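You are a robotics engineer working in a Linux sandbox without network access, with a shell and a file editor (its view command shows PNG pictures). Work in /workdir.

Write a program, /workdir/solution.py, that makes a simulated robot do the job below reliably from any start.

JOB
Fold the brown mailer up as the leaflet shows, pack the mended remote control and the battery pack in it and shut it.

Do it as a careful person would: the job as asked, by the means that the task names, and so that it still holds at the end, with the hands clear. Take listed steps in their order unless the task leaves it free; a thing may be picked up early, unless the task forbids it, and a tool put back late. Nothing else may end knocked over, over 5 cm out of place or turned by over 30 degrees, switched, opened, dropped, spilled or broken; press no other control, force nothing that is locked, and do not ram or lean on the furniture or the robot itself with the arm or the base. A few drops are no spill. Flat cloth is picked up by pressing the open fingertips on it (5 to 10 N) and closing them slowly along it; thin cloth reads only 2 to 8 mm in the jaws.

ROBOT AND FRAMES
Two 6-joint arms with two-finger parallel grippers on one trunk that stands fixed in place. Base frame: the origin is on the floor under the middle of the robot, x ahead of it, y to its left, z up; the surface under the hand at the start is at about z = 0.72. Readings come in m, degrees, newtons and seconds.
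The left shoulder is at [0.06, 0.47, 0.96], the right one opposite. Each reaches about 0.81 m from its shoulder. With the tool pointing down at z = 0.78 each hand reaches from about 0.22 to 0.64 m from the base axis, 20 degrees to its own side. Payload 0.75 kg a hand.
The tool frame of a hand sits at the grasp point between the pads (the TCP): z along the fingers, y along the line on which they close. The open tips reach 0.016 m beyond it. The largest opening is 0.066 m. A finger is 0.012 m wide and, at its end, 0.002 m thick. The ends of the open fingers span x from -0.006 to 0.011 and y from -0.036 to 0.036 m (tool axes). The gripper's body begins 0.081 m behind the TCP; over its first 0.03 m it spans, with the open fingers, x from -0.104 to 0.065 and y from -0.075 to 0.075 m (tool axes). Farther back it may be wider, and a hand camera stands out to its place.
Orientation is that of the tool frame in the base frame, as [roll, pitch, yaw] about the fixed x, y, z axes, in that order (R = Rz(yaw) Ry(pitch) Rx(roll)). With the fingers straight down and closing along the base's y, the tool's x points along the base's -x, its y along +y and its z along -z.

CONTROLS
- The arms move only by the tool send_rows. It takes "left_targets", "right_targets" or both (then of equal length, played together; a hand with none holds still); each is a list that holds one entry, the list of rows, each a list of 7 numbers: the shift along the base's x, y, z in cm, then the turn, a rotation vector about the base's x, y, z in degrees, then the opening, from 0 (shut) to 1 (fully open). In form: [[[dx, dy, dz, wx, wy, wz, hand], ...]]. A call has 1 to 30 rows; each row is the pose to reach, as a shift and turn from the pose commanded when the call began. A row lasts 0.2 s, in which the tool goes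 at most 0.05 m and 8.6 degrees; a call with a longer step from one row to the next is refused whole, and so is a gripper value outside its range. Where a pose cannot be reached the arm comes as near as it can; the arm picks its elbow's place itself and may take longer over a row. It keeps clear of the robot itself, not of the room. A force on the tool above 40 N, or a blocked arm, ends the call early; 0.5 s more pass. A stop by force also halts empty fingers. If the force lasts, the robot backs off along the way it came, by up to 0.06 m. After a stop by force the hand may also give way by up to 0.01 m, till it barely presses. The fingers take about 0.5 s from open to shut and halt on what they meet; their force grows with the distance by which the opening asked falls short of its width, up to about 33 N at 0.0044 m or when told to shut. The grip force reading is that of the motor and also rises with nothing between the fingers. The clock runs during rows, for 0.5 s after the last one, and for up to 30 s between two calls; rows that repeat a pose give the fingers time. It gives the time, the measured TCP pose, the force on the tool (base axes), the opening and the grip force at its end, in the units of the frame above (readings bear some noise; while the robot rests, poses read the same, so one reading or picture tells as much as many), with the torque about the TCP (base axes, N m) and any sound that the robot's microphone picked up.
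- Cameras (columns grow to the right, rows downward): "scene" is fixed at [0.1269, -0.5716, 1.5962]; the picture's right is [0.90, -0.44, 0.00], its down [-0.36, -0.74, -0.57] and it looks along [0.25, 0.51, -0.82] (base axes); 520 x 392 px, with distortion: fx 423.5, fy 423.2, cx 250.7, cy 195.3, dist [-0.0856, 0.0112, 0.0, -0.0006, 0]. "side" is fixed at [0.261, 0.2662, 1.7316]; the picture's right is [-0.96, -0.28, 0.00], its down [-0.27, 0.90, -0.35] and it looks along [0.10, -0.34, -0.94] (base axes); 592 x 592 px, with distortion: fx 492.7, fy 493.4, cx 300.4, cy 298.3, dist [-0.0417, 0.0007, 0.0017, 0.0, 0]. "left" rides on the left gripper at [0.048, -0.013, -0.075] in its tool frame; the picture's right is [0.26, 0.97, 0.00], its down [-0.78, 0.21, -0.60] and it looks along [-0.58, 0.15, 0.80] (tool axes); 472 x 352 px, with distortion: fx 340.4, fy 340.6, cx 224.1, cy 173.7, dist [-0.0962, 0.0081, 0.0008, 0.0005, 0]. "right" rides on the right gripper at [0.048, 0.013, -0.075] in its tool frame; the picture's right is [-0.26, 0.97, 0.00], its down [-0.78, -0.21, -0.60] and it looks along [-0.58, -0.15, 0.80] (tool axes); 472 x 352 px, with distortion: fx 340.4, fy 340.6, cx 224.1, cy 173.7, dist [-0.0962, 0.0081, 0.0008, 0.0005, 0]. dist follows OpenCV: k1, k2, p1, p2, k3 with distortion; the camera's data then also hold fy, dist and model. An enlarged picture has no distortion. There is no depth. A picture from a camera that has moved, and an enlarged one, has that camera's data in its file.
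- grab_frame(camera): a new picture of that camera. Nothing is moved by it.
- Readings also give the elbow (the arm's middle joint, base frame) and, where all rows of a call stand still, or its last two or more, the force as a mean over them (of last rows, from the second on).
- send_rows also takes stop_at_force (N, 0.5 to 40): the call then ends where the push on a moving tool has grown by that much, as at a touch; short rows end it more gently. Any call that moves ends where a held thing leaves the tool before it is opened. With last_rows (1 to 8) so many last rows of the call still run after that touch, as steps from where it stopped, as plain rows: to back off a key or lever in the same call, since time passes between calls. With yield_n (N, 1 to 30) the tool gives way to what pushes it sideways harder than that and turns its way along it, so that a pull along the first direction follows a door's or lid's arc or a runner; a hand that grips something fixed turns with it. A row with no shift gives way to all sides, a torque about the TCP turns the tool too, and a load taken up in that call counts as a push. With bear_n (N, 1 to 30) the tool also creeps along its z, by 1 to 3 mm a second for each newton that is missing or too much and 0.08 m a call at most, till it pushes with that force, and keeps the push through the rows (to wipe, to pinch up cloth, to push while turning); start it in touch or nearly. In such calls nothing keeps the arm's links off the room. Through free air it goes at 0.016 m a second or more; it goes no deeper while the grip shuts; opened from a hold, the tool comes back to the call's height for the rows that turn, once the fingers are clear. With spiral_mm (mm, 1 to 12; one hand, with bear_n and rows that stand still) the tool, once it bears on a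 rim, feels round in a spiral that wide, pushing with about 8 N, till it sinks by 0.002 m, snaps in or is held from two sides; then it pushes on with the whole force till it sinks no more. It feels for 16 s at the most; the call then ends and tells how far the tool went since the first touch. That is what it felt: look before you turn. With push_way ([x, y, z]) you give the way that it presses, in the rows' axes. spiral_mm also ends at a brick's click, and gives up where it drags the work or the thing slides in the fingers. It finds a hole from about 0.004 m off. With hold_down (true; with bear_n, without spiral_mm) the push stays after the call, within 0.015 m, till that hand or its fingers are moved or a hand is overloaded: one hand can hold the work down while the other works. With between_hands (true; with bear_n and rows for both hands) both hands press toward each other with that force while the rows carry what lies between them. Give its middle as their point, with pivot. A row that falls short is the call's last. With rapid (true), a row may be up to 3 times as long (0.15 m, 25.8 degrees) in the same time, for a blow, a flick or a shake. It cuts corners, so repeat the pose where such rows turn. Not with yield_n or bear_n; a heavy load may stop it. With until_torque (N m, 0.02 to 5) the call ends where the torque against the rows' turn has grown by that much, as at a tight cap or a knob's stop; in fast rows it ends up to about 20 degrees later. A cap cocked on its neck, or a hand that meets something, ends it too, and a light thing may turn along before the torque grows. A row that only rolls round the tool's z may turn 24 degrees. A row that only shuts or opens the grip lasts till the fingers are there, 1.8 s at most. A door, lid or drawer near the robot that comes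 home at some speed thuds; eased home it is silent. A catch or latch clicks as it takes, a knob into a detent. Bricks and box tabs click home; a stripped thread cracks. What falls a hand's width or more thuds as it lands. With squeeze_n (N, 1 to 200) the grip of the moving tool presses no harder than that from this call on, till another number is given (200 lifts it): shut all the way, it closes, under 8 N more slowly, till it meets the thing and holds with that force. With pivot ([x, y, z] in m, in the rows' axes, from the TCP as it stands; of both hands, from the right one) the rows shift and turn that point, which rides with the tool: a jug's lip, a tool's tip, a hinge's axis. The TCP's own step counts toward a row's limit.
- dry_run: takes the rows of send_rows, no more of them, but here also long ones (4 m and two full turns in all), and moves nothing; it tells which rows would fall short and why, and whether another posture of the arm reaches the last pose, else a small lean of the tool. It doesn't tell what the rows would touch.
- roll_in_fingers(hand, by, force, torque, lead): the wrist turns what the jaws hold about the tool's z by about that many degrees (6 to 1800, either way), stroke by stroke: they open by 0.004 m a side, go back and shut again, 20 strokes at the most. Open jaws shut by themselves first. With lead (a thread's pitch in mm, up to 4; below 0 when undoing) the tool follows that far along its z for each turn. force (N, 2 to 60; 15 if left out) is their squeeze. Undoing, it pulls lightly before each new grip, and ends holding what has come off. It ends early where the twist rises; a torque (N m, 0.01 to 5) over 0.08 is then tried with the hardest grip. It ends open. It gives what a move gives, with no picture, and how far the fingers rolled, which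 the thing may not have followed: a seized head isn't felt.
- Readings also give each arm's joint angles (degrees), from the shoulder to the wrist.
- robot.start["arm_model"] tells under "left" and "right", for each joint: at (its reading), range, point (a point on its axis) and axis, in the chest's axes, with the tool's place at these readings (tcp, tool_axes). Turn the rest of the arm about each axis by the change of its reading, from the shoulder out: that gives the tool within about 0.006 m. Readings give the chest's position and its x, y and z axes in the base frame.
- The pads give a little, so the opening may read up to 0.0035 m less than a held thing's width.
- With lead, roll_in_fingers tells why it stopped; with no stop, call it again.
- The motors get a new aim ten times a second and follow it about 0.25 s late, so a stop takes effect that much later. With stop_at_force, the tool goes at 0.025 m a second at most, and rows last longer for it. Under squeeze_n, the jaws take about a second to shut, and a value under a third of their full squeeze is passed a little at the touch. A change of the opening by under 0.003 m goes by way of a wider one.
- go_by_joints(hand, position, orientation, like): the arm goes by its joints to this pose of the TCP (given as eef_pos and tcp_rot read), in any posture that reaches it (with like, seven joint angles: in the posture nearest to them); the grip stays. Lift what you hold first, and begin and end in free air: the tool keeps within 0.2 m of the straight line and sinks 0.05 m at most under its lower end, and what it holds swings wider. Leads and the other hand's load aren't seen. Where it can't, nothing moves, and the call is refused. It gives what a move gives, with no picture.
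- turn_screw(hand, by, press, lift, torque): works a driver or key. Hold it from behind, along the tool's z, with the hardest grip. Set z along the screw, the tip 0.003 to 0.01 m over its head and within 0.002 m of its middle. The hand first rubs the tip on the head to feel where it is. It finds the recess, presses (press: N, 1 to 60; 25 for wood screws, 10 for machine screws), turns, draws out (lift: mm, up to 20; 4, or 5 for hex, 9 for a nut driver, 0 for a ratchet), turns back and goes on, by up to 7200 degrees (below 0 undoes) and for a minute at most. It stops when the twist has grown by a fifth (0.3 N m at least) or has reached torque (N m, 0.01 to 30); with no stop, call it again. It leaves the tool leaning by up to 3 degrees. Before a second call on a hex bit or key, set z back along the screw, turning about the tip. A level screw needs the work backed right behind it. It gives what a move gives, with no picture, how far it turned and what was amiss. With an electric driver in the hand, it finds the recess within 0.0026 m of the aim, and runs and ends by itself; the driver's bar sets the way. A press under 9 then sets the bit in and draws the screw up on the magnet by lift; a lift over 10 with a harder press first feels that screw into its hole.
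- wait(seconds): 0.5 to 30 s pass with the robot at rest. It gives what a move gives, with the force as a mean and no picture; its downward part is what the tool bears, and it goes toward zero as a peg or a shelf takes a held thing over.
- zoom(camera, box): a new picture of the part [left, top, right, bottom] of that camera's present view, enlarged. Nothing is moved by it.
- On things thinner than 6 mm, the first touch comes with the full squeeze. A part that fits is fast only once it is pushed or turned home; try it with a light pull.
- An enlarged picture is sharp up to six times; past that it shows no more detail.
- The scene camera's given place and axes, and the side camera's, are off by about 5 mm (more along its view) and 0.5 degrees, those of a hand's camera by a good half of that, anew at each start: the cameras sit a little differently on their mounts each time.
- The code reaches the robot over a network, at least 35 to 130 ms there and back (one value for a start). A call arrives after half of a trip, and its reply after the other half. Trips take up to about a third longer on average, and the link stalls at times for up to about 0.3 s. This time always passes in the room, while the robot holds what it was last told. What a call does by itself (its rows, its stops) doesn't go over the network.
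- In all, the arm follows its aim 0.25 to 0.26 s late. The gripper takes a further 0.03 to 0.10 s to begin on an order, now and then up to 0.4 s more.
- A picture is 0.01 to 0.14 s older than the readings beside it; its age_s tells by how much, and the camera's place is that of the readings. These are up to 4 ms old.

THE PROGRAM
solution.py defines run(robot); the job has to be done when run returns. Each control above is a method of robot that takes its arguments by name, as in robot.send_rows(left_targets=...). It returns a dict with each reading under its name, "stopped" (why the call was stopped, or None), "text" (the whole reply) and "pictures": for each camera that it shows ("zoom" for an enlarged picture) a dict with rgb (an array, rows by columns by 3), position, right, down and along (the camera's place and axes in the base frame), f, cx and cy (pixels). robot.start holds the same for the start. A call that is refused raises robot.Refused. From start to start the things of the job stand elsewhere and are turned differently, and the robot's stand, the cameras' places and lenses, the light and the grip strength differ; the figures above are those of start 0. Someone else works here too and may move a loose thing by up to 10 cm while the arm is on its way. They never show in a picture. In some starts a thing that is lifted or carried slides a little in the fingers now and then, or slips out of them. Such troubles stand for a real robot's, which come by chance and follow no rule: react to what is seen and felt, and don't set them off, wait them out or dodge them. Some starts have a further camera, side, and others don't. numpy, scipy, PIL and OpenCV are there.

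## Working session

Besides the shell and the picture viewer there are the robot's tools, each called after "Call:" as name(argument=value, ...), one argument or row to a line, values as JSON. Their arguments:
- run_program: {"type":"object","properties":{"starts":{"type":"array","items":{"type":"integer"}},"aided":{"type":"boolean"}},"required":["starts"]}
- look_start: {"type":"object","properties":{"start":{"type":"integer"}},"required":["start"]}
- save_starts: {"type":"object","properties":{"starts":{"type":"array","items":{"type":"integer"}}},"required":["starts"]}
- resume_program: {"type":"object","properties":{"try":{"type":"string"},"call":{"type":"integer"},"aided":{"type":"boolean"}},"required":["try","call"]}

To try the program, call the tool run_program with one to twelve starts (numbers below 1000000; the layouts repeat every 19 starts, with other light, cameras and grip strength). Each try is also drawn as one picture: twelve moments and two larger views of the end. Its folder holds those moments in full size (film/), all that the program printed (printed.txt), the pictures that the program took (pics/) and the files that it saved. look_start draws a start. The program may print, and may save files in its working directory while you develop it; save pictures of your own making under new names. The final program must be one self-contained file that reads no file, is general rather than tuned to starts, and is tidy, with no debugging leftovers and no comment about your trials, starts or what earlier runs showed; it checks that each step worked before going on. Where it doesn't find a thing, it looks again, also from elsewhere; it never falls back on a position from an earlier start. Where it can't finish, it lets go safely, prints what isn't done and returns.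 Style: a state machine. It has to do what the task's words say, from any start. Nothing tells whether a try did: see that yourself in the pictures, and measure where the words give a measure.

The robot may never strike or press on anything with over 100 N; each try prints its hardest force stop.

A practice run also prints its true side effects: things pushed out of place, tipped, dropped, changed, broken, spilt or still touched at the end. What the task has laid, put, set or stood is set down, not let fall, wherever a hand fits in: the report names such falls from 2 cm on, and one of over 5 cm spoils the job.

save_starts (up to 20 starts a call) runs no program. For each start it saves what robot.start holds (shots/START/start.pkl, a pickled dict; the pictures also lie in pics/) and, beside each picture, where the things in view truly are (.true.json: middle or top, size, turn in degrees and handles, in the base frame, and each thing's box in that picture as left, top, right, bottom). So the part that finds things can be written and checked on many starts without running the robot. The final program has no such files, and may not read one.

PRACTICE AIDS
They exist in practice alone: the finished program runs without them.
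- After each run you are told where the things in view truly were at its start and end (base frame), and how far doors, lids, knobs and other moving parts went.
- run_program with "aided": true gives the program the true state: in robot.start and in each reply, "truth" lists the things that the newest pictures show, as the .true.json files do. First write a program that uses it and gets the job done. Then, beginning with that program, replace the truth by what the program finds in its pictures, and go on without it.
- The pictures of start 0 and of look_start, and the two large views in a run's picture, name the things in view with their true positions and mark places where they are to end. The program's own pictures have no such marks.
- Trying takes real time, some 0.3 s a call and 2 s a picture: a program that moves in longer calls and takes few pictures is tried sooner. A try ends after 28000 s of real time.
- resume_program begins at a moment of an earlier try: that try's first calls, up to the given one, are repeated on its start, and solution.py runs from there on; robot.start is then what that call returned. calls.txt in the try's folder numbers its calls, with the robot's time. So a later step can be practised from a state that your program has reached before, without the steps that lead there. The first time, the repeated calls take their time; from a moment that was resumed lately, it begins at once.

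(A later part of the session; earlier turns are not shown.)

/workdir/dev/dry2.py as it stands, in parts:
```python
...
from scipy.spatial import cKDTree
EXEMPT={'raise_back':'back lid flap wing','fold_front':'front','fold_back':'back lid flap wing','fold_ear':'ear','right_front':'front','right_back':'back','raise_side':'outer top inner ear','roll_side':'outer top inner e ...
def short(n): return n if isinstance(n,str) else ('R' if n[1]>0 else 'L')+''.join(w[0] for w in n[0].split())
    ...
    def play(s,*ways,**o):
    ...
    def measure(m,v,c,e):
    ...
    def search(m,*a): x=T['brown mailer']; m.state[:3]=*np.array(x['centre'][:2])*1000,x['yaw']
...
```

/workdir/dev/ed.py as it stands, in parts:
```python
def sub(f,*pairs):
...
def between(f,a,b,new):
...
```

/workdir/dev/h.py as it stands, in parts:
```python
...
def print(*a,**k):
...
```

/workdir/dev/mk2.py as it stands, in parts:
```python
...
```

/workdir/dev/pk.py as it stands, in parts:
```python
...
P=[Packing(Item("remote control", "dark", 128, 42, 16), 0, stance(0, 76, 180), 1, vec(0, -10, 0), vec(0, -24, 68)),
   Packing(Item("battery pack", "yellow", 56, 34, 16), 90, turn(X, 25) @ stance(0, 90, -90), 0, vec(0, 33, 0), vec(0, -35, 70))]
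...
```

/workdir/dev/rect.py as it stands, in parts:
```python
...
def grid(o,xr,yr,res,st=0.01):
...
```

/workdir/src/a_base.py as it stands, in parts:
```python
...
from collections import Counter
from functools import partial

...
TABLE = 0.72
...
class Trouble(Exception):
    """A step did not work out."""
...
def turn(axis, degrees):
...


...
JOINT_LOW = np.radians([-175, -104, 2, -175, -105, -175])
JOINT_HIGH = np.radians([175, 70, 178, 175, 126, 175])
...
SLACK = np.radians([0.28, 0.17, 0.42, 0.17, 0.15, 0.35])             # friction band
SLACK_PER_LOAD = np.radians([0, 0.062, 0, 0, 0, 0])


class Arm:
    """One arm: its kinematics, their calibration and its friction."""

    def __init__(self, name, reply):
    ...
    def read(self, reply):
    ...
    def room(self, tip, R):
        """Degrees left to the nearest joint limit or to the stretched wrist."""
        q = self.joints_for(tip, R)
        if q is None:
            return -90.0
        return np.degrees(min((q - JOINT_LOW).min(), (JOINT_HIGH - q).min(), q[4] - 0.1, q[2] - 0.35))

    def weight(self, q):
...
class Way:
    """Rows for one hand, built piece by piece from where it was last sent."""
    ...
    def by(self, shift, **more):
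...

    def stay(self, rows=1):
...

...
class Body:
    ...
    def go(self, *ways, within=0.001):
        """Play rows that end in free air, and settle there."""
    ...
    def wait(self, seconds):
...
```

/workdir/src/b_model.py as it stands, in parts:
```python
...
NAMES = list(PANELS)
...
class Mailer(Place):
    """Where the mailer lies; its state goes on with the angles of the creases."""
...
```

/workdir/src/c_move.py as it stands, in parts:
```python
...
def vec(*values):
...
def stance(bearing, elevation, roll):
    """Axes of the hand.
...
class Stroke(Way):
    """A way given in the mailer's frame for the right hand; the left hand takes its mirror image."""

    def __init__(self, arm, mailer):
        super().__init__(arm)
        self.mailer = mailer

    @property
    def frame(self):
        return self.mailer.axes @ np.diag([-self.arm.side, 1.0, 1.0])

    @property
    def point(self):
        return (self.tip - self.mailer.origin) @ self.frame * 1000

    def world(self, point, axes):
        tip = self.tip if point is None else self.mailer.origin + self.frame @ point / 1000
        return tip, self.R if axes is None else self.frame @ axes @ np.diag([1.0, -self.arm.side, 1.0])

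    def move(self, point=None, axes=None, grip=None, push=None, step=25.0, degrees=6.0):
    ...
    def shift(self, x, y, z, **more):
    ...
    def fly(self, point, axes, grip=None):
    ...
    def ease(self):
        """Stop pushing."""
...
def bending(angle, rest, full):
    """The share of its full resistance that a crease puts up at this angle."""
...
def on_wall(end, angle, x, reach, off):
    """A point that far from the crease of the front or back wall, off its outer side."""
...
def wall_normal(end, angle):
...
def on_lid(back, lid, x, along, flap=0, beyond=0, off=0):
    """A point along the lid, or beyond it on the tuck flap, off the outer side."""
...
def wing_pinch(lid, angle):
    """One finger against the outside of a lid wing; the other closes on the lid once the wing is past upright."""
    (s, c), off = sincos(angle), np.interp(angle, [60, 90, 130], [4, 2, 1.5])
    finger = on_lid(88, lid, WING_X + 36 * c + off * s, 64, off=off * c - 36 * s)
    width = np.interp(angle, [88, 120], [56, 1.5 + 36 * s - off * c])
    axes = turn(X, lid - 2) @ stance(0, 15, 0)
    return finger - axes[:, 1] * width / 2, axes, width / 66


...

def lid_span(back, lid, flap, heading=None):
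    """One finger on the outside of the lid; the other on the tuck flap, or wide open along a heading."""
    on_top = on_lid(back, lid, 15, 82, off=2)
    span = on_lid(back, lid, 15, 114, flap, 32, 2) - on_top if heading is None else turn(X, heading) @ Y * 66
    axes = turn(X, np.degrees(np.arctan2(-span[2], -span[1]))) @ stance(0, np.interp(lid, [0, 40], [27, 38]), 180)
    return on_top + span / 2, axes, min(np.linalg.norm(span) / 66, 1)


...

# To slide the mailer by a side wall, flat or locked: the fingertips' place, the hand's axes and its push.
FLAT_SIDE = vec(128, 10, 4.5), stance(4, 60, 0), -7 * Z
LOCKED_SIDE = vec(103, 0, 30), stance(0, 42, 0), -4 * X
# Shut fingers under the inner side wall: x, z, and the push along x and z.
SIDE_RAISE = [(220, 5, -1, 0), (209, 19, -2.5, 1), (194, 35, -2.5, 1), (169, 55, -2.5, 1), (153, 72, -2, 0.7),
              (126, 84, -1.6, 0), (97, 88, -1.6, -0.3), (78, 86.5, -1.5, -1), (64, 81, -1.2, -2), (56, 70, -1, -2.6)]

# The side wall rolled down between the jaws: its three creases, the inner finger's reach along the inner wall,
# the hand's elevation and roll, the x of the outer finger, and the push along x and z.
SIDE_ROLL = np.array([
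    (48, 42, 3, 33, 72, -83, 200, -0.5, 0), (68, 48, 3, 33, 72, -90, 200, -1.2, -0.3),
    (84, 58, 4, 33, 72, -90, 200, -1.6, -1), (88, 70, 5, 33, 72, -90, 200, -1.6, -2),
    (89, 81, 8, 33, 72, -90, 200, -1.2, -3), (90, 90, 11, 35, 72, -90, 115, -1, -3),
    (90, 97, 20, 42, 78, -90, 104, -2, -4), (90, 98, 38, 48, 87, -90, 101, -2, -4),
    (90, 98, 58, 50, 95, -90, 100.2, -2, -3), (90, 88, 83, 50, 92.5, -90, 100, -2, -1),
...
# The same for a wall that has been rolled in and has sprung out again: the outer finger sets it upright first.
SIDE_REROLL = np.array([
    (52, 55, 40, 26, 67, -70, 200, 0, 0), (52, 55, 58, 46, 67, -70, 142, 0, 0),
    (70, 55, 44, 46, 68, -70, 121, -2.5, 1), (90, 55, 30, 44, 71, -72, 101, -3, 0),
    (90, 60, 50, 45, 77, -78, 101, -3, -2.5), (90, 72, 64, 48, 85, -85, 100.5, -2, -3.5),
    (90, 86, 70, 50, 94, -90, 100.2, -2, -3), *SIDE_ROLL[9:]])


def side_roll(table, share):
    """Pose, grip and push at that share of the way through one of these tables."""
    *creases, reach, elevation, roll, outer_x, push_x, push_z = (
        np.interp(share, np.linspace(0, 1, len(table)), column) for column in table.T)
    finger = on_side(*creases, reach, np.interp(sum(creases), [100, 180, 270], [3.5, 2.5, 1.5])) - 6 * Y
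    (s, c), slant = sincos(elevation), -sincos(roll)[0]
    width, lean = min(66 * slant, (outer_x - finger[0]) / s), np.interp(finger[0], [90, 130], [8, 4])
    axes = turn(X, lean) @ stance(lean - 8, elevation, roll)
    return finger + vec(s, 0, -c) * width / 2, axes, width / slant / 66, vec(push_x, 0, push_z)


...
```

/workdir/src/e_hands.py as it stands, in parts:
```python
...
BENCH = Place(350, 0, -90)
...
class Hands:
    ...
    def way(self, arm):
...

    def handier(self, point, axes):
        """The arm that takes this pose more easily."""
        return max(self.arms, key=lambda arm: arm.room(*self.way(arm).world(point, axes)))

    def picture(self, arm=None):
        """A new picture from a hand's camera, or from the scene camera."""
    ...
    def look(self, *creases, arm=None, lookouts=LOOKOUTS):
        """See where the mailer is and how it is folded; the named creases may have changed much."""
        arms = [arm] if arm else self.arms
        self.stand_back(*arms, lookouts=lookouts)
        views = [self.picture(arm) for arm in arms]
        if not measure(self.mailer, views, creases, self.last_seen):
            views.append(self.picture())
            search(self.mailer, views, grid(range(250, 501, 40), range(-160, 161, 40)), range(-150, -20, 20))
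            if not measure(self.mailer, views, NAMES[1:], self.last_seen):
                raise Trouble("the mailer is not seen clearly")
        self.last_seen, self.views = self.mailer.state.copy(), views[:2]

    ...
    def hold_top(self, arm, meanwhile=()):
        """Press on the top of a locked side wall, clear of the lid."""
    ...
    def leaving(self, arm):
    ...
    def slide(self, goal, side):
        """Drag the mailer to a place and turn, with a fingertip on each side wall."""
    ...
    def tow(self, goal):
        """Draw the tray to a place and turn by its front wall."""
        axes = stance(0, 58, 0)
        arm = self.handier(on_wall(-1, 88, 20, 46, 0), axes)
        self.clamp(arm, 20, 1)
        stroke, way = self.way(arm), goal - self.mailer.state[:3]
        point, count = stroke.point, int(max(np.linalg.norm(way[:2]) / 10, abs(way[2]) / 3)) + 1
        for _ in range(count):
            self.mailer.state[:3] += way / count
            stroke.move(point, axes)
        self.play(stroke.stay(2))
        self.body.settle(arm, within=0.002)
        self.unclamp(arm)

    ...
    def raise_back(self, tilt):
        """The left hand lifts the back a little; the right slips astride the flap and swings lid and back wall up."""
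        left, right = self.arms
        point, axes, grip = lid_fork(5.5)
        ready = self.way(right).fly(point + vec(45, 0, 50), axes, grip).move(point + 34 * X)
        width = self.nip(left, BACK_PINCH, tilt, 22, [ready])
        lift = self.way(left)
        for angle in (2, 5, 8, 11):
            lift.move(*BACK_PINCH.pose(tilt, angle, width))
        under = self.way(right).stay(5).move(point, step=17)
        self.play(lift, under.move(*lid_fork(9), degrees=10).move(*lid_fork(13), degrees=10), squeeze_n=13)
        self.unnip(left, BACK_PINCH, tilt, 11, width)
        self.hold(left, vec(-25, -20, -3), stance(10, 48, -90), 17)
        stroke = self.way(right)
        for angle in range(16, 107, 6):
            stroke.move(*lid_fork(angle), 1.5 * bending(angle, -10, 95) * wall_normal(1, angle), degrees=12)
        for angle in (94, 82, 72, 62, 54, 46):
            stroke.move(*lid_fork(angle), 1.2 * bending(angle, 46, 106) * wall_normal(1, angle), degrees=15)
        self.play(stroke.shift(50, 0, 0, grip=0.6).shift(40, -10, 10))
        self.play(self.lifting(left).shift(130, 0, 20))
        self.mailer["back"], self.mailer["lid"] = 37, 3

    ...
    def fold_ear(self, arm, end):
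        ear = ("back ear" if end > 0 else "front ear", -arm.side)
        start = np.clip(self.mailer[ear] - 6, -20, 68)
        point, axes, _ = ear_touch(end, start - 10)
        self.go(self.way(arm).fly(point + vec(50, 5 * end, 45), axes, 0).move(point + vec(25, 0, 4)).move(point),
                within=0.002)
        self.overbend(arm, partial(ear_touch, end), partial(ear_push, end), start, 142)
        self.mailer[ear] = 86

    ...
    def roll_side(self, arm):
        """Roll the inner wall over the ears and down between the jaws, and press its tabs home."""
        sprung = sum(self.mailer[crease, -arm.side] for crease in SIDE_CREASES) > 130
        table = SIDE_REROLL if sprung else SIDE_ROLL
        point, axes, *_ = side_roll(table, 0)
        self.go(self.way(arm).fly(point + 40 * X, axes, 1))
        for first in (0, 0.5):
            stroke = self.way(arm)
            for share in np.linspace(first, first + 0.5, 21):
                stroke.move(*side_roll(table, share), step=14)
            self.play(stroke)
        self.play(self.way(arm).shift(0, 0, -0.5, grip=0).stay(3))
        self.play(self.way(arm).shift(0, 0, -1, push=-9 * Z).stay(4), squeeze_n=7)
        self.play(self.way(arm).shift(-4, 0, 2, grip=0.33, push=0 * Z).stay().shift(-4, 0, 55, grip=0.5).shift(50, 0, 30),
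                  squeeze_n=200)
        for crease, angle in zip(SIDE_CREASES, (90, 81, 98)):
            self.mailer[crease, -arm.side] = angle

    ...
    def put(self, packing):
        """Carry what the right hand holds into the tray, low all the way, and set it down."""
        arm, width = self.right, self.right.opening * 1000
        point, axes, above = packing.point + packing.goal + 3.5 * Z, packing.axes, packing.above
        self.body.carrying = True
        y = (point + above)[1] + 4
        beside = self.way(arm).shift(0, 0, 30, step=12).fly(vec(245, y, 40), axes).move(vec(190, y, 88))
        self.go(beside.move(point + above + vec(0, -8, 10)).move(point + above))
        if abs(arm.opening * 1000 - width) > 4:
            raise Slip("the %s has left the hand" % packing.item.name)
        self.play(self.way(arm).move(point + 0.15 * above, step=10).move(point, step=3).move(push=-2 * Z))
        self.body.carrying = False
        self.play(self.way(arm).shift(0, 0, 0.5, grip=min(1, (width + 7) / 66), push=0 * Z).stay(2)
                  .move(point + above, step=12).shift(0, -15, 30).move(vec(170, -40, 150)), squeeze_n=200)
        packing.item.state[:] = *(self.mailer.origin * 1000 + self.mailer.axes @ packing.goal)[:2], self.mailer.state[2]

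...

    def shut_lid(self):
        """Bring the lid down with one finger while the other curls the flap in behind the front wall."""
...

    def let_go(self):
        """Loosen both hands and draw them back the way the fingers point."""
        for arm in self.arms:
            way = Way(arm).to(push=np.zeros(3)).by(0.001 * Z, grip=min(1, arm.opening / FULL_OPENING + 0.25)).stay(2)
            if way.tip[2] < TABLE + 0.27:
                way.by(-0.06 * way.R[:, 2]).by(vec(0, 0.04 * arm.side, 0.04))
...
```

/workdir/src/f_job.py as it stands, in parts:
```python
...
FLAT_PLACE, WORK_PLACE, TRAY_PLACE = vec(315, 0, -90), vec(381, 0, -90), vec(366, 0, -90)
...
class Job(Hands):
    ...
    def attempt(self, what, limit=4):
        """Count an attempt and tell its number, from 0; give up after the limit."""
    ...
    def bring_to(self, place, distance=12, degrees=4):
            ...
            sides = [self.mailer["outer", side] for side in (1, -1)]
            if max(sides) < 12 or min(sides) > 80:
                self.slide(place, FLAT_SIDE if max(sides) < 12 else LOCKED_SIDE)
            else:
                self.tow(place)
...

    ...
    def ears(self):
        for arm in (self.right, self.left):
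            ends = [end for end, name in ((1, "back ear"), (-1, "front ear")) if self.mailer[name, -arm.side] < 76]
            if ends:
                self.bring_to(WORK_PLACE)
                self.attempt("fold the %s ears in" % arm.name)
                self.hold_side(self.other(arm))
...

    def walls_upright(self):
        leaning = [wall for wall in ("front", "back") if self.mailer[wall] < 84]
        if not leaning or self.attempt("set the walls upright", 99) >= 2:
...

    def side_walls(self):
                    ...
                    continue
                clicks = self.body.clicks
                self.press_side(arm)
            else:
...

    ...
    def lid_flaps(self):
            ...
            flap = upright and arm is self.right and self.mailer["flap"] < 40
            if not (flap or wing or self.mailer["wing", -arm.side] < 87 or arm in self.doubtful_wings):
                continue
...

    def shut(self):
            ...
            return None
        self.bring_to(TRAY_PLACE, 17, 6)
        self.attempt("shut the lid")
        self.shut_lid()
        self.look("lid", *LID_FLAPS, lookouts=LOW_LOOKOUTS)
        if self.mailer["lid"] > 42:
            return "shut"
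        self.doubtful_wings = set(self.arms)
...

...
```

View /workdir/view/m.png

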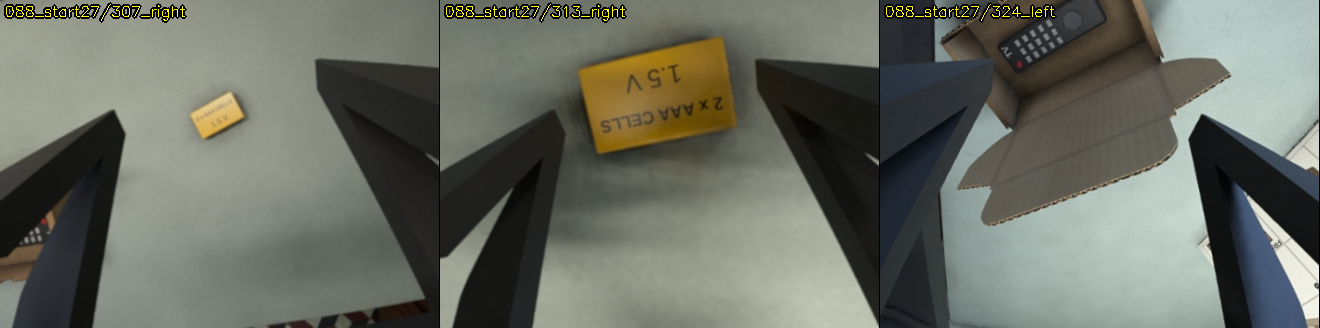

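```bash
cd /workdir
cat dev/ed.py; cat > /tmp/e1.py <<'E'
exec(open('/workdir/dev/ed.py').read())
sub('a_base','''SLACK_PER_LOAD = np.radians([0, 0.062, 0, 0, 0, 0])
''','''SLACK_PER_LOAD = np.radians([0, 0.062, 0, 0, 0, 0])
TRUNK_EDGE = np.array([0.182, 0.84])        # x and z of the trunk's edge over the table
HAND_CORNERS = np.array([(x, side * y, z) for x, y, z in ((0, 0.036, 0), (-0.106, 0.023, -0.095), (-0.106, 0.023, -0.14),
                                                         (0, 0.075, -0.11), (0.063, 0.03, -0.1), (0, 0.035, -0.235))
                         for side in (1, -1)])
''','''        """Degrees left to the nearest joint limit or to the stretched wrist."""
''','''        """Degrees left to the nearest joint limit or to the stretched wrist, or millimetres to the trunk."""
''','''        return np.degrees(min((q - JOINT_LOW).min(), (JOINT_HIGH - q).min(), q[4] - 0.1, q[2] - 0.35))
''','''        return min(np.degrees(min((q - JOINT_LOW).min(), (JOINT_HIGH - q).min(), q[4] - 0.1, q[2] - 0.35)),
                   ((tip + HAND_CORNERS @ R.T)[:, ::2] - TRUNK_EDGE).max(1).min() * 1000)
''')
between('c_move','def lid_span','# To slide the mailer','''def lid_span(back, lid, flap=None, width=66):
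    """One finger on the outside of the lid; the other on the tuck flap or else that far ahead, above the front wall."""
    on_top = on_lid(back, lid, 15, 82, off=2)
    span = turn(X, 196) @ Y * width if flap is None else on_lid(back, lid, 15, 114, flap, 31, 2) - on_top
    axes = turn(X, np.degrees(np.arctan2(-span[2], -span[1]))) @ stance(0, np.interp(lid, [0, 40], [27, 38]), 180)
    return on_top + span / 2, axes, min(np.linalg.norm(span) / 66, 1)


''')
between('c_move','SIDE_RAISE =','# The side wall rolled','''SIDE_RAISE = [(220, 5, -1, 0), (211, 17, -2.5, 1), (196, 31, -2.5, 1), (174, 43, -2.5, 1), (160, 63, -2.5, 1.5),
              (143, 77, -2, 0.7), (126, 84, -1.6, 0), (97, 88, -1.6, -0.3), (78, 86.5, -1.5, -1), (64, 81, -1.2, -2),
              (56, 70, -1, -2.6)]

''')
between('c_move','SIDE_REROLL =','def side_roll','''SIDE_REROLL = np.array([
    (52, 55, 40, 26, 48, -70, 200, 0, 0), (52, 55, 58, 47, 48, -70, 129, 0, 0),
    (70, 55, 44, 47, 49, -70, 113, -3, 1), (90, 55, 30, 44, 60, -70, 101, -3.5, 0),
    (90, 60, 50, 45, 74, -76, 101, -3, -2.5), (90, 72, 64, 48, 85, -85, 100.5, -2, -3.5),
    (90, 86, 70, 50, 94, -90, 100.2, -2, -3), *SIDE_ROLL[9:]])
# To work the tabs home, the jaws rock inward on the wall and slide down it by turns: squeeze, lean and push.
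SIDE_ROCKING = [(7, 0, 9), (16, 7, 15), (7, 0, 12), (20, 8, 18), (8, 0, 14)]


''')
sub('e_hands','''        if not measure(self.mailer, views, creases, self.last_seen):
            views.append(self.picture())
            search(self.mailer, views, grid(range(250, 501, 40), range(-160, 161, 40)), range(-150, -20, 20))
            if not measure(self.mailer, views, NAMES[1:], self.last_seen):
                raise Trouble("the mailer is not seen clearly")
''','''        expected = self.mailer.state.copy()
        if not measure(self.mailer, views, creases, self.last_seen):
            views.append(self.picture())
            self.mailer.state = expected.copy()
            search(self.mailer, views, grid(range(250, 501, 40), range(-200, 201, 40)), range(-170, 0, 20))
            if not measure(self.mailer, views, NAMES[1:], self.last_seen):
                self.mailer.state = expected
                raise Trouble("the mailer is not seen clearly")
''','vec(-25, -20, -3), stance(10, 48, -90), 17','vec(-25, -14, -3), stance(10, 48, -90), 17',
'range(16, 107, 6)','range(16, 101, 6)','(94, 82, 72, 62, 54, 46)','(90, 80, 70, 61, 52, 44)','bending(angle, 46, 106)','bending(angle, 44, 100)',
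'''partial(ear_push, end), start, 142)
        self.mailer[ear] = 86''','''partial(ear_push, end), start, 147 + 2 * end)
        self.mailer[ear] = 88''',
'''        sprung = sum(''','''        clicks = self.body.clicks
        sprung = sum(''',
'''        self.play(self.way(arm).shift(0, 0, -1, push=-9 * Z).stay(4), squeeze_n=7)
        self.play(self.way(arm).shift(-4, 0, 2, grip=0.33, push=0 * Z).stay().shift(-4, 0, 55, grip=0.5).shift(50, 0, 30),
                  squeeze_n=200)
''','''        point, axes, *_ = side_roll(table, 1)
        for squeeze, lean, push in SIDE_ROCKING:
            self.play(self.way(arm).move(point - 1.5 * Z, turn(Y, -lean) @ axes, push=-push * Z, degrees=4).stay(4),
                      squeeze_n=squeeze)
            if self.body.clicks >= clicks + 2:
                break
        self.play(self.way(arm).move(point - 4 * X, axes, 0.33, 0 * Z).stay().shift(-4, 0, 55, grip=0.5)
                  .shift(50, 0, 30), squeeze_n=200)
''',
'''.fly(vec(245, y, 40), axes).move(vec(190, y, 88))
        self.go(beside.move(point''','''.fly(vec(310, y, 40), axes).move(vec(245, y, 40))
        self.go(beside.move(vec(190, y, 88)).move(point''')
sub('c_move','turn(X, lid - 2) @ stance(0, 15, 0)','turn(X, min(lid, 9) - 2) @ stance(0, 15, 0)')
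between('e_hands','    def shut_lid','    def let_go','''    def lower_lid(self, arm, back, start, flap):
        """Curl the flap and bring it down behind the front wall; tell whether the lid came down freely."""
        stroke, curled, push = self.way(arm), max(36, start + 3), vec(0, 2.6, -3.2)
        for share in np.linspace(0, 1, 16):
            lid, curl = start + (curled - start) * share, np.interp(share, [0.2, 1], [flap, 118])
            stroke.move(*lid_span(np.interp(share, [0, 0.3], [back, 88]), lid, curl),
                        min(1, 3 * share) * (push - vec(0, 3.5, 2) * (1 - share)), degrees=8)
        self.play(stroke)
        for lids in np.linspace(curled, 70, 12).reshape(3, -1):
            push[1] = np.clip(push[1] - 0.15 * (stroke.miss[1] + 2), 0, 5)
            stroke = self.way(arm)
            for lid in lids:
                stroke.move(*lid_span(88, lid, np.interp(lid, [62, 70], [118, 113])), push, degrees=8)
            self.play(stroke)
            if stroke.miss[2] > 9:
                return False
        stroke = self.way(arm)
        for lid, width in ((71, 38), (73, 50), (75, 66), (78, 66)):
            stroke.move(*lid_span(88, lid, width=width), -4 * Z, degrees=8)
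        self.play(stroke)
        return stroke.miss[2] < 9

    def shut_lid(self):
        """Bring the lid down with one finger while the other tucks the flap in, and press it home."""
        holder, arm = self.arms if self.mailer.state[2] > BENCH.state[2] else self.arms[::-1]
        back, start, flap = (self.mailer[crease] for crease in ("back", "lid", "flap"))
        point, axes, _ = lid_span(back, start, flap)
        point = point - 12 * wall_normal(1, back + start + flap / 2)
        self.hold_top(holder, [self.way(arm).fly(point + vec(145, 12, 10), axes, 1)])
        self.go(self.way(arm).move(point), within=0.0015)
        if not self.lower_lid(arm, back, start, flap):
            self.play(self.way(arm).shift(6, 0, 14, push=0 * Z).shift(10, 0, 12, grip=1).shift(30, 10, 40).shift(90, 0, 20))
            self.mailer["back"], self.mailer["lid"], self.mailer["flap"] = 90, 30, 70
            return self.play(self.leaving(holder))
        self.play(self.leaving(holder))
        stroke = self.way(arm)
        for lid in np.linspace(81, 91, 4):
            stroke.move(*lid_span(89, lid), -np.interp(lid, [76, 90], [5, 10]) * Z)
        self.play(stroke.stay(2).move(push=-13 * Z).stay(2))
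        self.body.wait(8)
        self.play(self.way(arm).ease().shift(10, -8, 25).shift(80, 0, 60))
        for crease in ("back", "lid", "flap", ("wing", 1), ("wing", -1)):
            self.mailer[crease] = 90

    def set_down(self):
        """Lower what the right hand still carries until it rests on something."""
        way, self.body.carrying = Way(self.right), False
        if self.right.opening > 0.01:
            with suppress(Trouble):
                self.play(way.by((TABLE + 0.008 - way.tip[2]) * Z, step=0.005), stop_at_force=12)

''')
sub('e_hands','''the fingers point."""
''','''the fingers point."""
        if self.body.carrying:
            self.set_down()
''')
sub('a_base','from functools','from contextlib import suppress\nfrom functools')
sub('c_move','''    def world(self''','''    @property
    def miss(self):
        return self.arm.miss() @ self.frame * 1000

    def world(self''')
sub('f_job','''            if max(sides) < 12 or min(sides) > 80:
                self.slide(place, FLAT_SIDE if max(sides) < 12 else LOCKED_SIDE)
            else:''','''            if max(sides) < 12:
                self.slide(place, FLAT_SIDE)
            elif min(sides) > 80 and all(self.room(arm, *LOCKED_SIDE[:2]) > 8 for arm in self.arms):
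                self.slide(place, LOCKED_SIDE)
            else:''',
'''            ends = [end for end, name in ((1, "back ear"), (-1, "front ear")) if self.mailer[name, -arm.side] < 76]
''','''            step = "fold the %s ears in" % arm.name
            least = 83.5 if self.attempts[step] < 2 else 76
            ends = [end for end, name in ((1, "back ear"), (-1, "front ear")) if self.mailer[name, -arm.side] < least]
''','self.attempt("fold the %s ears in" % arm.name)','self.attempt(step)',
'[wall for wall in ("front", "back") if self.mailer[wall] < 84]','[wall for wall, least in (("front", 83.5), ("back", 82)) if self.mailer[wall] < least]',
'''            if not (flap or wing or self.mailer["wing", -arm.side] < 87 or arm in self.doubtful_wings):''',
'''            if not (flap or upright and self.mailer["wing", -arm.side] < 87 or arm in self.doubtful_wings):''',
'''        self.attempt("shut the lid")
''','''        attempt = self.attempt("shut the lid", 5)
''','''        if self.mailer["lid"] > 42:
''','''        if self.mailer["lid"] > 42 or attempt % 2 == 0:
''')
sub('e_hands','''    def handier(self, point, axes):
        """The arm that takes this pose more easily."""
        return max(self.arms, key=lambda arm: arm.room(*self.way(arm).world(point, axes)))
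''','''    def room(self, arm, point, axes):
        return arm.room(*self.way(arm).world(point, axes))
''','arm = self.handier(on_wall(-1, 88, 20, 46, 0), axes)','arm = max(self.arms, key=lambda arm: self.room(arm, on_wall(-1, 88, 20, 46, 0), axes))')
E
python3 /tmp/e1.py && python3 dev/dry2.py "[0,3,8]" "(0,0,0)" 4 2>&1 | cut -c1-210 | head -50
```

```text
def sub(f,*pairs):
    f='/workdir/'+f; s=open(f).read()
    for a,b in zip(pairs[::2],pairs[1::2]):
        assert s.count(a)==1,(f,a,s.count(a)); s=s.replace(a,b)
    open(f,'w').write(s)
def between(f,a,b,new):
    f='/workdir/'+f; s=open(f).read(); i=s.index(a); j=s.index(b,i) if b else len(s); open(f,'w').write(s[:i]+new+s[j:])Traceback (most recent call last):
  File "/tmp/e1.py", line 2, in <module>
    sub('a_base','''SLACK_PER_LOAD = np.radians([0, 0.062, 0, 0, 0, 0])
    ~~~^^^^^^^^^^^^^^^^^^^^^^^^^^^^^^^^^^^^^^^^^^^^^^^^^^^^^^^^^^^^^^^^
    ''','''SLACK_PER_LOAD = np.radians([0, 0.062, 0, 0, 0, 0])
    ^^^^^^^^^^^^^^^^^^^^^^^^^^^^^^^^^^^^^^^^^^^^^^^^^^^^^^^^^^
    ...<8 lines>...
                       ((tip + HAND_CORNERS @ R.T)[:, ::2] - TRUNK_EDGE).max(1).min() * 1000)
                       ^^^^^^^^^^^^^^^^^^^^^^^^^^^^^^^^^^^^^^^^^^^^^^^^^^^^^^^^^^^^^^^^^^^^^^
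    ''')
    ^^^^
  File "<string>", line 2, in sub
FileNotFoundError: [Errno 2] No such file or directory: '/workdir/a_base'
```

```bash
cd /workdir; sed -i "s|f='/workdir/'+f;|f='/workdir/'+(f if '/' in f else 'src/%s.py'%f);|" dev/ed.py; sed -i "s/'shut_lid':'lid flap wing back'/'shut_lid':'lid flap wing back'/" dev/dry2.py; python3 /tmp/e1.py && python3 dev/dry2.py "[0,8]" "(0,0,0)" 4 2>&1 | cut -c1-200 | head -50; python3 dev/dry3.py sprung 20 6 "['roll_side']" | cut -c1-220 | head -30
```

```text
0 front_wall>bring_to>slide 116 of 19 {'l:Lbe': (3, 15, 'fing'), 'r:Rbe': (3, 15, 'fing')}
0 walls_upright>right_back 281 of 24 {'l:lid': (3, 3, 'fing'), 'l:Lw': (3, 15, 'fing')}
0 pack>put 384 of 19 {'r:front': (3, 2, 'fing')}
0 lid_flaps>fold_flap 396 of 27 {'r:Rw': (3, 26, 'fing')}
0 lid_flaps>fold_flap 400 of 14 {'r:Rw': (3, 2, 'fing')}
The mailer is folded, packed and shut.
0 610 s
8 front_wall>bring_to>slide 116 of 19 {'l:Lbe': (3, 15, 'fing'), 'r:Rbe': (3, 15, 'fing')}
8 walls_upright>right_back 281 of 24 {'l:lid': (3, 3, 'fing'), 'l:Lw': (3, 15, 'fing')}
8 pack>put 384 of 19 {'r:front': (3, 2, 'fing')}
8 lid_flaps>fold_flap 396 of 27 {'r:Rw': (3, 26, 'fing')}
8 lid_flaps>fold_flap 400 of 14 {'r:Rw': (3, 2, 'fing')}
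The mailer is folded, packed and shut.
8 610 s
(20.0, 0, 6.0) 0 UNREACHABLE [('side_walls', 147), ('roll_side', 306)] [  40.1   32.8  105.8   60.2   27.7 -179.7] [ 38.9  32.9 107.   66.4  28.7 173.3]
side walls: the right arm cannot reach there
Not done: dry; the steps from 'side walls' on are left.
0 12 s
(20.0, 0, -6.0) 0 UNREACHABLE [('side_walls', 147), ('roll_side', 306)] [  45.    29.6  112.5   69.6   16.5 -175.8] [ 44.   29.5 114.2  81.5  17.5 171.5]
side walls: the right arm cannot reach there
Not done: dry; the steps from 'side walls' on are left.
0 12 s
(-20.0, 0, 6.0) 0 UNREACHABLE [('side_walls', 147), ('roll_side', 306)] [  45.3   29.3  111.8   60.2   22.9 -176.4] [ 44.   29.2 113.2  68.1  23.8 174.8]
side walls: the right arm cannot reach there
Not done: dry; the steps from 'side walls' on are left.
0 12 s
(-20.0, 0, -6.0) 0 UNREACHABLE [('side_walls', 147), ('roll_side', 306)] [  50.5   26.7  117.    66.7   12.3 -168.8] [ 49.5  26.5 119.   83.3  13.1 173.8]
side walls: the right arm cannot reach there
Not done: dry; the steps from 'side walls' on are left.
0 12 s
(0, 20.0, 6.0) 0 UNREACHABLE [('side_walls', 147), ('roll_side', 306)] [  44.1   32.6  106.2   60.9   25.3 -177.2] [ 42.9  32.6 107.6  68.   26.2 174.9]
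side walls: the right arm cannot reach there
Not done: dry; the steps from 'side walls' on are left.
0 12 s
(0, 20.0, -6.0) 0 UNREACHABLE [('side_walls', 147), ('roll_side', 306)] [  49.2   29.7  112.2   69.1   14.1 -171.8] [ 48.3  29.6 114.1  83.5  15.  173. ]
side walls: the right arm cannot reach there
Not done: dry; the steps from 'side walls' on are left.
0 12 s
(0, -20.0, 6.0) 0 UNREACHABLE [('side_walls', 147), ('roll_side', 306)] [  41.1   29.4  111.6   59.7   25.3 -179.4] [ 39.8  29.4 112.9  66.5  26.3 172.9]
side walls: the right arm cannot reach there
Not done: dry; the steps from 'side walls' on are left.
0 12 s
(0, -20.0, -6.0) 0 UNREACHABLE [('side_walls', 147), ('roll_side', 306)] [  46.1   26.5  117.4   68.1   14.6 -173.9] [ 45.   26.4 119.2  81.5  15.6 171.9]
side walls: the right arm cannot reach there
```

```bash
cd /workdir; cat > /tmp/d7.py <<'E'
import sys; sys.argv=['x']; exec(open('/workdir/dev/bs.py').read())
arm=Arm('right',st)
def rooms(P,X0=372,d=20,a=7): return int(min(arm.room(*Stroke(arm,Mailer(X0+dx,dy,-90+da)).world(*P[:2])) for dx,dy in ((0,0),(d,0),(-d,0),(0,d),(0,-d)) for da in (-a,0,a)))
for el in (48,52,56,60,67,74):
    print(el,[(r,rooms(side_roll(np.array([(70,55,44,38,el,r,113,0,0)]*2),0))) for r in (-45,-52,-58,-64,-70,-76)])
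E
python3 /tmp/d7.py
```

```text
48 [(-45, -4), (-52, -3), (-58, 3), (-64, 9), (-70, 14), (-76, 14)]
52 [(-45, -3), (-52, -4), (-58, -4), (-64, -1), (-70, 4), (-76, 10)]
56 [(-45, 7), (-52, 6), (-58, 0), (-64, -4), (-70, -4), (-76, -3)]
60 [(-45, 7), (-52, 7), (-58, 6), (-64, 6), (-70, 0), (-76, -4)]
67 [(-45, 13), (-52, 13), (-58, 12), (-64, 12), (-70, 12), (-76, 12)]
74 [(-45, 22), (-52, 22), (-58, 22), (-64, 22), (-70, 21), (-76, 21)]
```

```bash
cd /workdir; cat > /tmp/e2.py <<'E'
exec(open('/workdir/dev/ed.py').read())
sub('c_move','''    (52, 55, 40, 26, 48, -70, 200, 0, 0), (52, 55, 58, 47, 48, -70, 129, 0, 0),
    (70, 55, 44, 47, 49, -70, 113, -3, 1), (90, 55, 30, 44, 60, -70, 101, -3.5, 0),
    (90, 60, 50, 45, 74, -76,''','''    (52, 55, 44, 30, 60, -61, 200, 0, 0), (52, 55, 61, 48, 60, -61, 133, 0, -1),
    (70, 55, 46, 47, 60, -61, 116, -3, 0), (90, 55, 30, 43, 62, -63, 101, -3.5, 0),
    (90, 60, 50, 45, 75, -76,''')
E
python3 /tmp/e2.py; python3 dev/dry3.py sprung 20 6 "['roll_side']" | cut -c1-220 | grep -v "packed and\|^0 [0-9]* s" | head; python3 dev/dry3.py shut 16 6 | cut -c1-200 | grep -v "packed and\|^0 [0-9]* s"| head -12;  python3 dev/dry2.py "range(0,17)" "(0,0,0)" 2 "['put','pick','find']" 2>&1 | grep -v "packed and\|^[0-9]* [0-9]* s" | cut -c1-200 | head -20
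```

```text
(20.0, 0, 6.0) 0 UNREACHABLE [('shut', 203), ('shut_lid', 451)] [ 28.3  71.8  32.   80.6  91.4 148.3] [ 26.   68.6  38.3  79.9  93.  144.9]
shut: the right arm cannot reach there
Not done: dry; the steps from 'shut' on are left.
(20.0, 0, -6.0) 0 UNREACHABLE [('shut', 203), ('shut_lid', 451)] [ -28.3   71.8   32.   -80.6   91.4 -148.3] [ -26.    68.6   38.3  -79.9   93.  -144.9]
shut: the left arm cannot reach there
Not done: dry; the steps from 'shut' on are left.
(-20.0, 0, 6.0) 0 UNREACHABLE [('side_walls', 147), ('roll_side', 302)] [  33.4   23.   122.9   61.7   26.5 -178. ] [  32.8   21.1  123.2   59.    28.9 -171. ]
side walls: the right arm cannot reach there
Not done: dry; the steps from 'side walls' on are left.
(-20.0, 0, -6.0) 0 UNREACHABLE [('side_walls', 147), ('roll_side', 302)] [ 40.8  18.3 132.4  81.8  15.4 178.2] [ 39.6  16.7 133.   78.9  17.7 170.9]
```

```bash
cd /workdir; sed -n '451p;302p' src/e_hands.py; python3 dev/dry3.py shut 17 6 | cut -c1-200 | grep -v "packed and\|^0 [0-9]* s"| head -5;python3 dev/dry3.py retry 14 6 | cut -c1-200 | grep -v "packed and\|^0 [0-9]* s"| head -5
```

```text
        self.go(self.way(arm).fly(point + 40 * X, axes, 1))
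        self.go(self.way(arm).move(point), within=0.0015)
```

```bash
cd /workdir; cat > /tmp/e2.py <<'E'
exec(open('/workdir/dev/ed.py').read())
sub('c_move','(52, 55, 44, 30, 60, -61, 200, 0, 0)','(52, 55, 42, 28, 66, -61, 200, 0, 0)')
sub('f_job','self.bring_to(TRAY_PLACE, 17, 6)','self.bring_to(TRAY_PLACE, 13, 6)')
E
python3 /tmp/e2.py; python3 dev/dry3.py sprung 20 6 "['roll_side']" | cut -c1-220 | grep "roll_side" | head -4; python3 dev/mk2.py NOTES=lower_lid,shut_lid,roll_side,raise_side; cp -r src old/src_v6; cat > dev/lg.sh <<'E'
#!/bin/bash
# lg.sh run pattern-from pattern-to : compact logs
for d in runs/$1_start*; do echo "== ${d#runs/}"; sed -n "/$2/,/$3/p" $d/log.txt | sed 's/| err \[[^]]*\]/|/; s/ F \[[^]]*\]//; s/  */ /g; s/; the commanded.*//; s/[RL][fb]e=90 *//g' | cut -c1-${4:-130}; done
E
chmod +x dev/lg.sh
```

```text
(no output)
```

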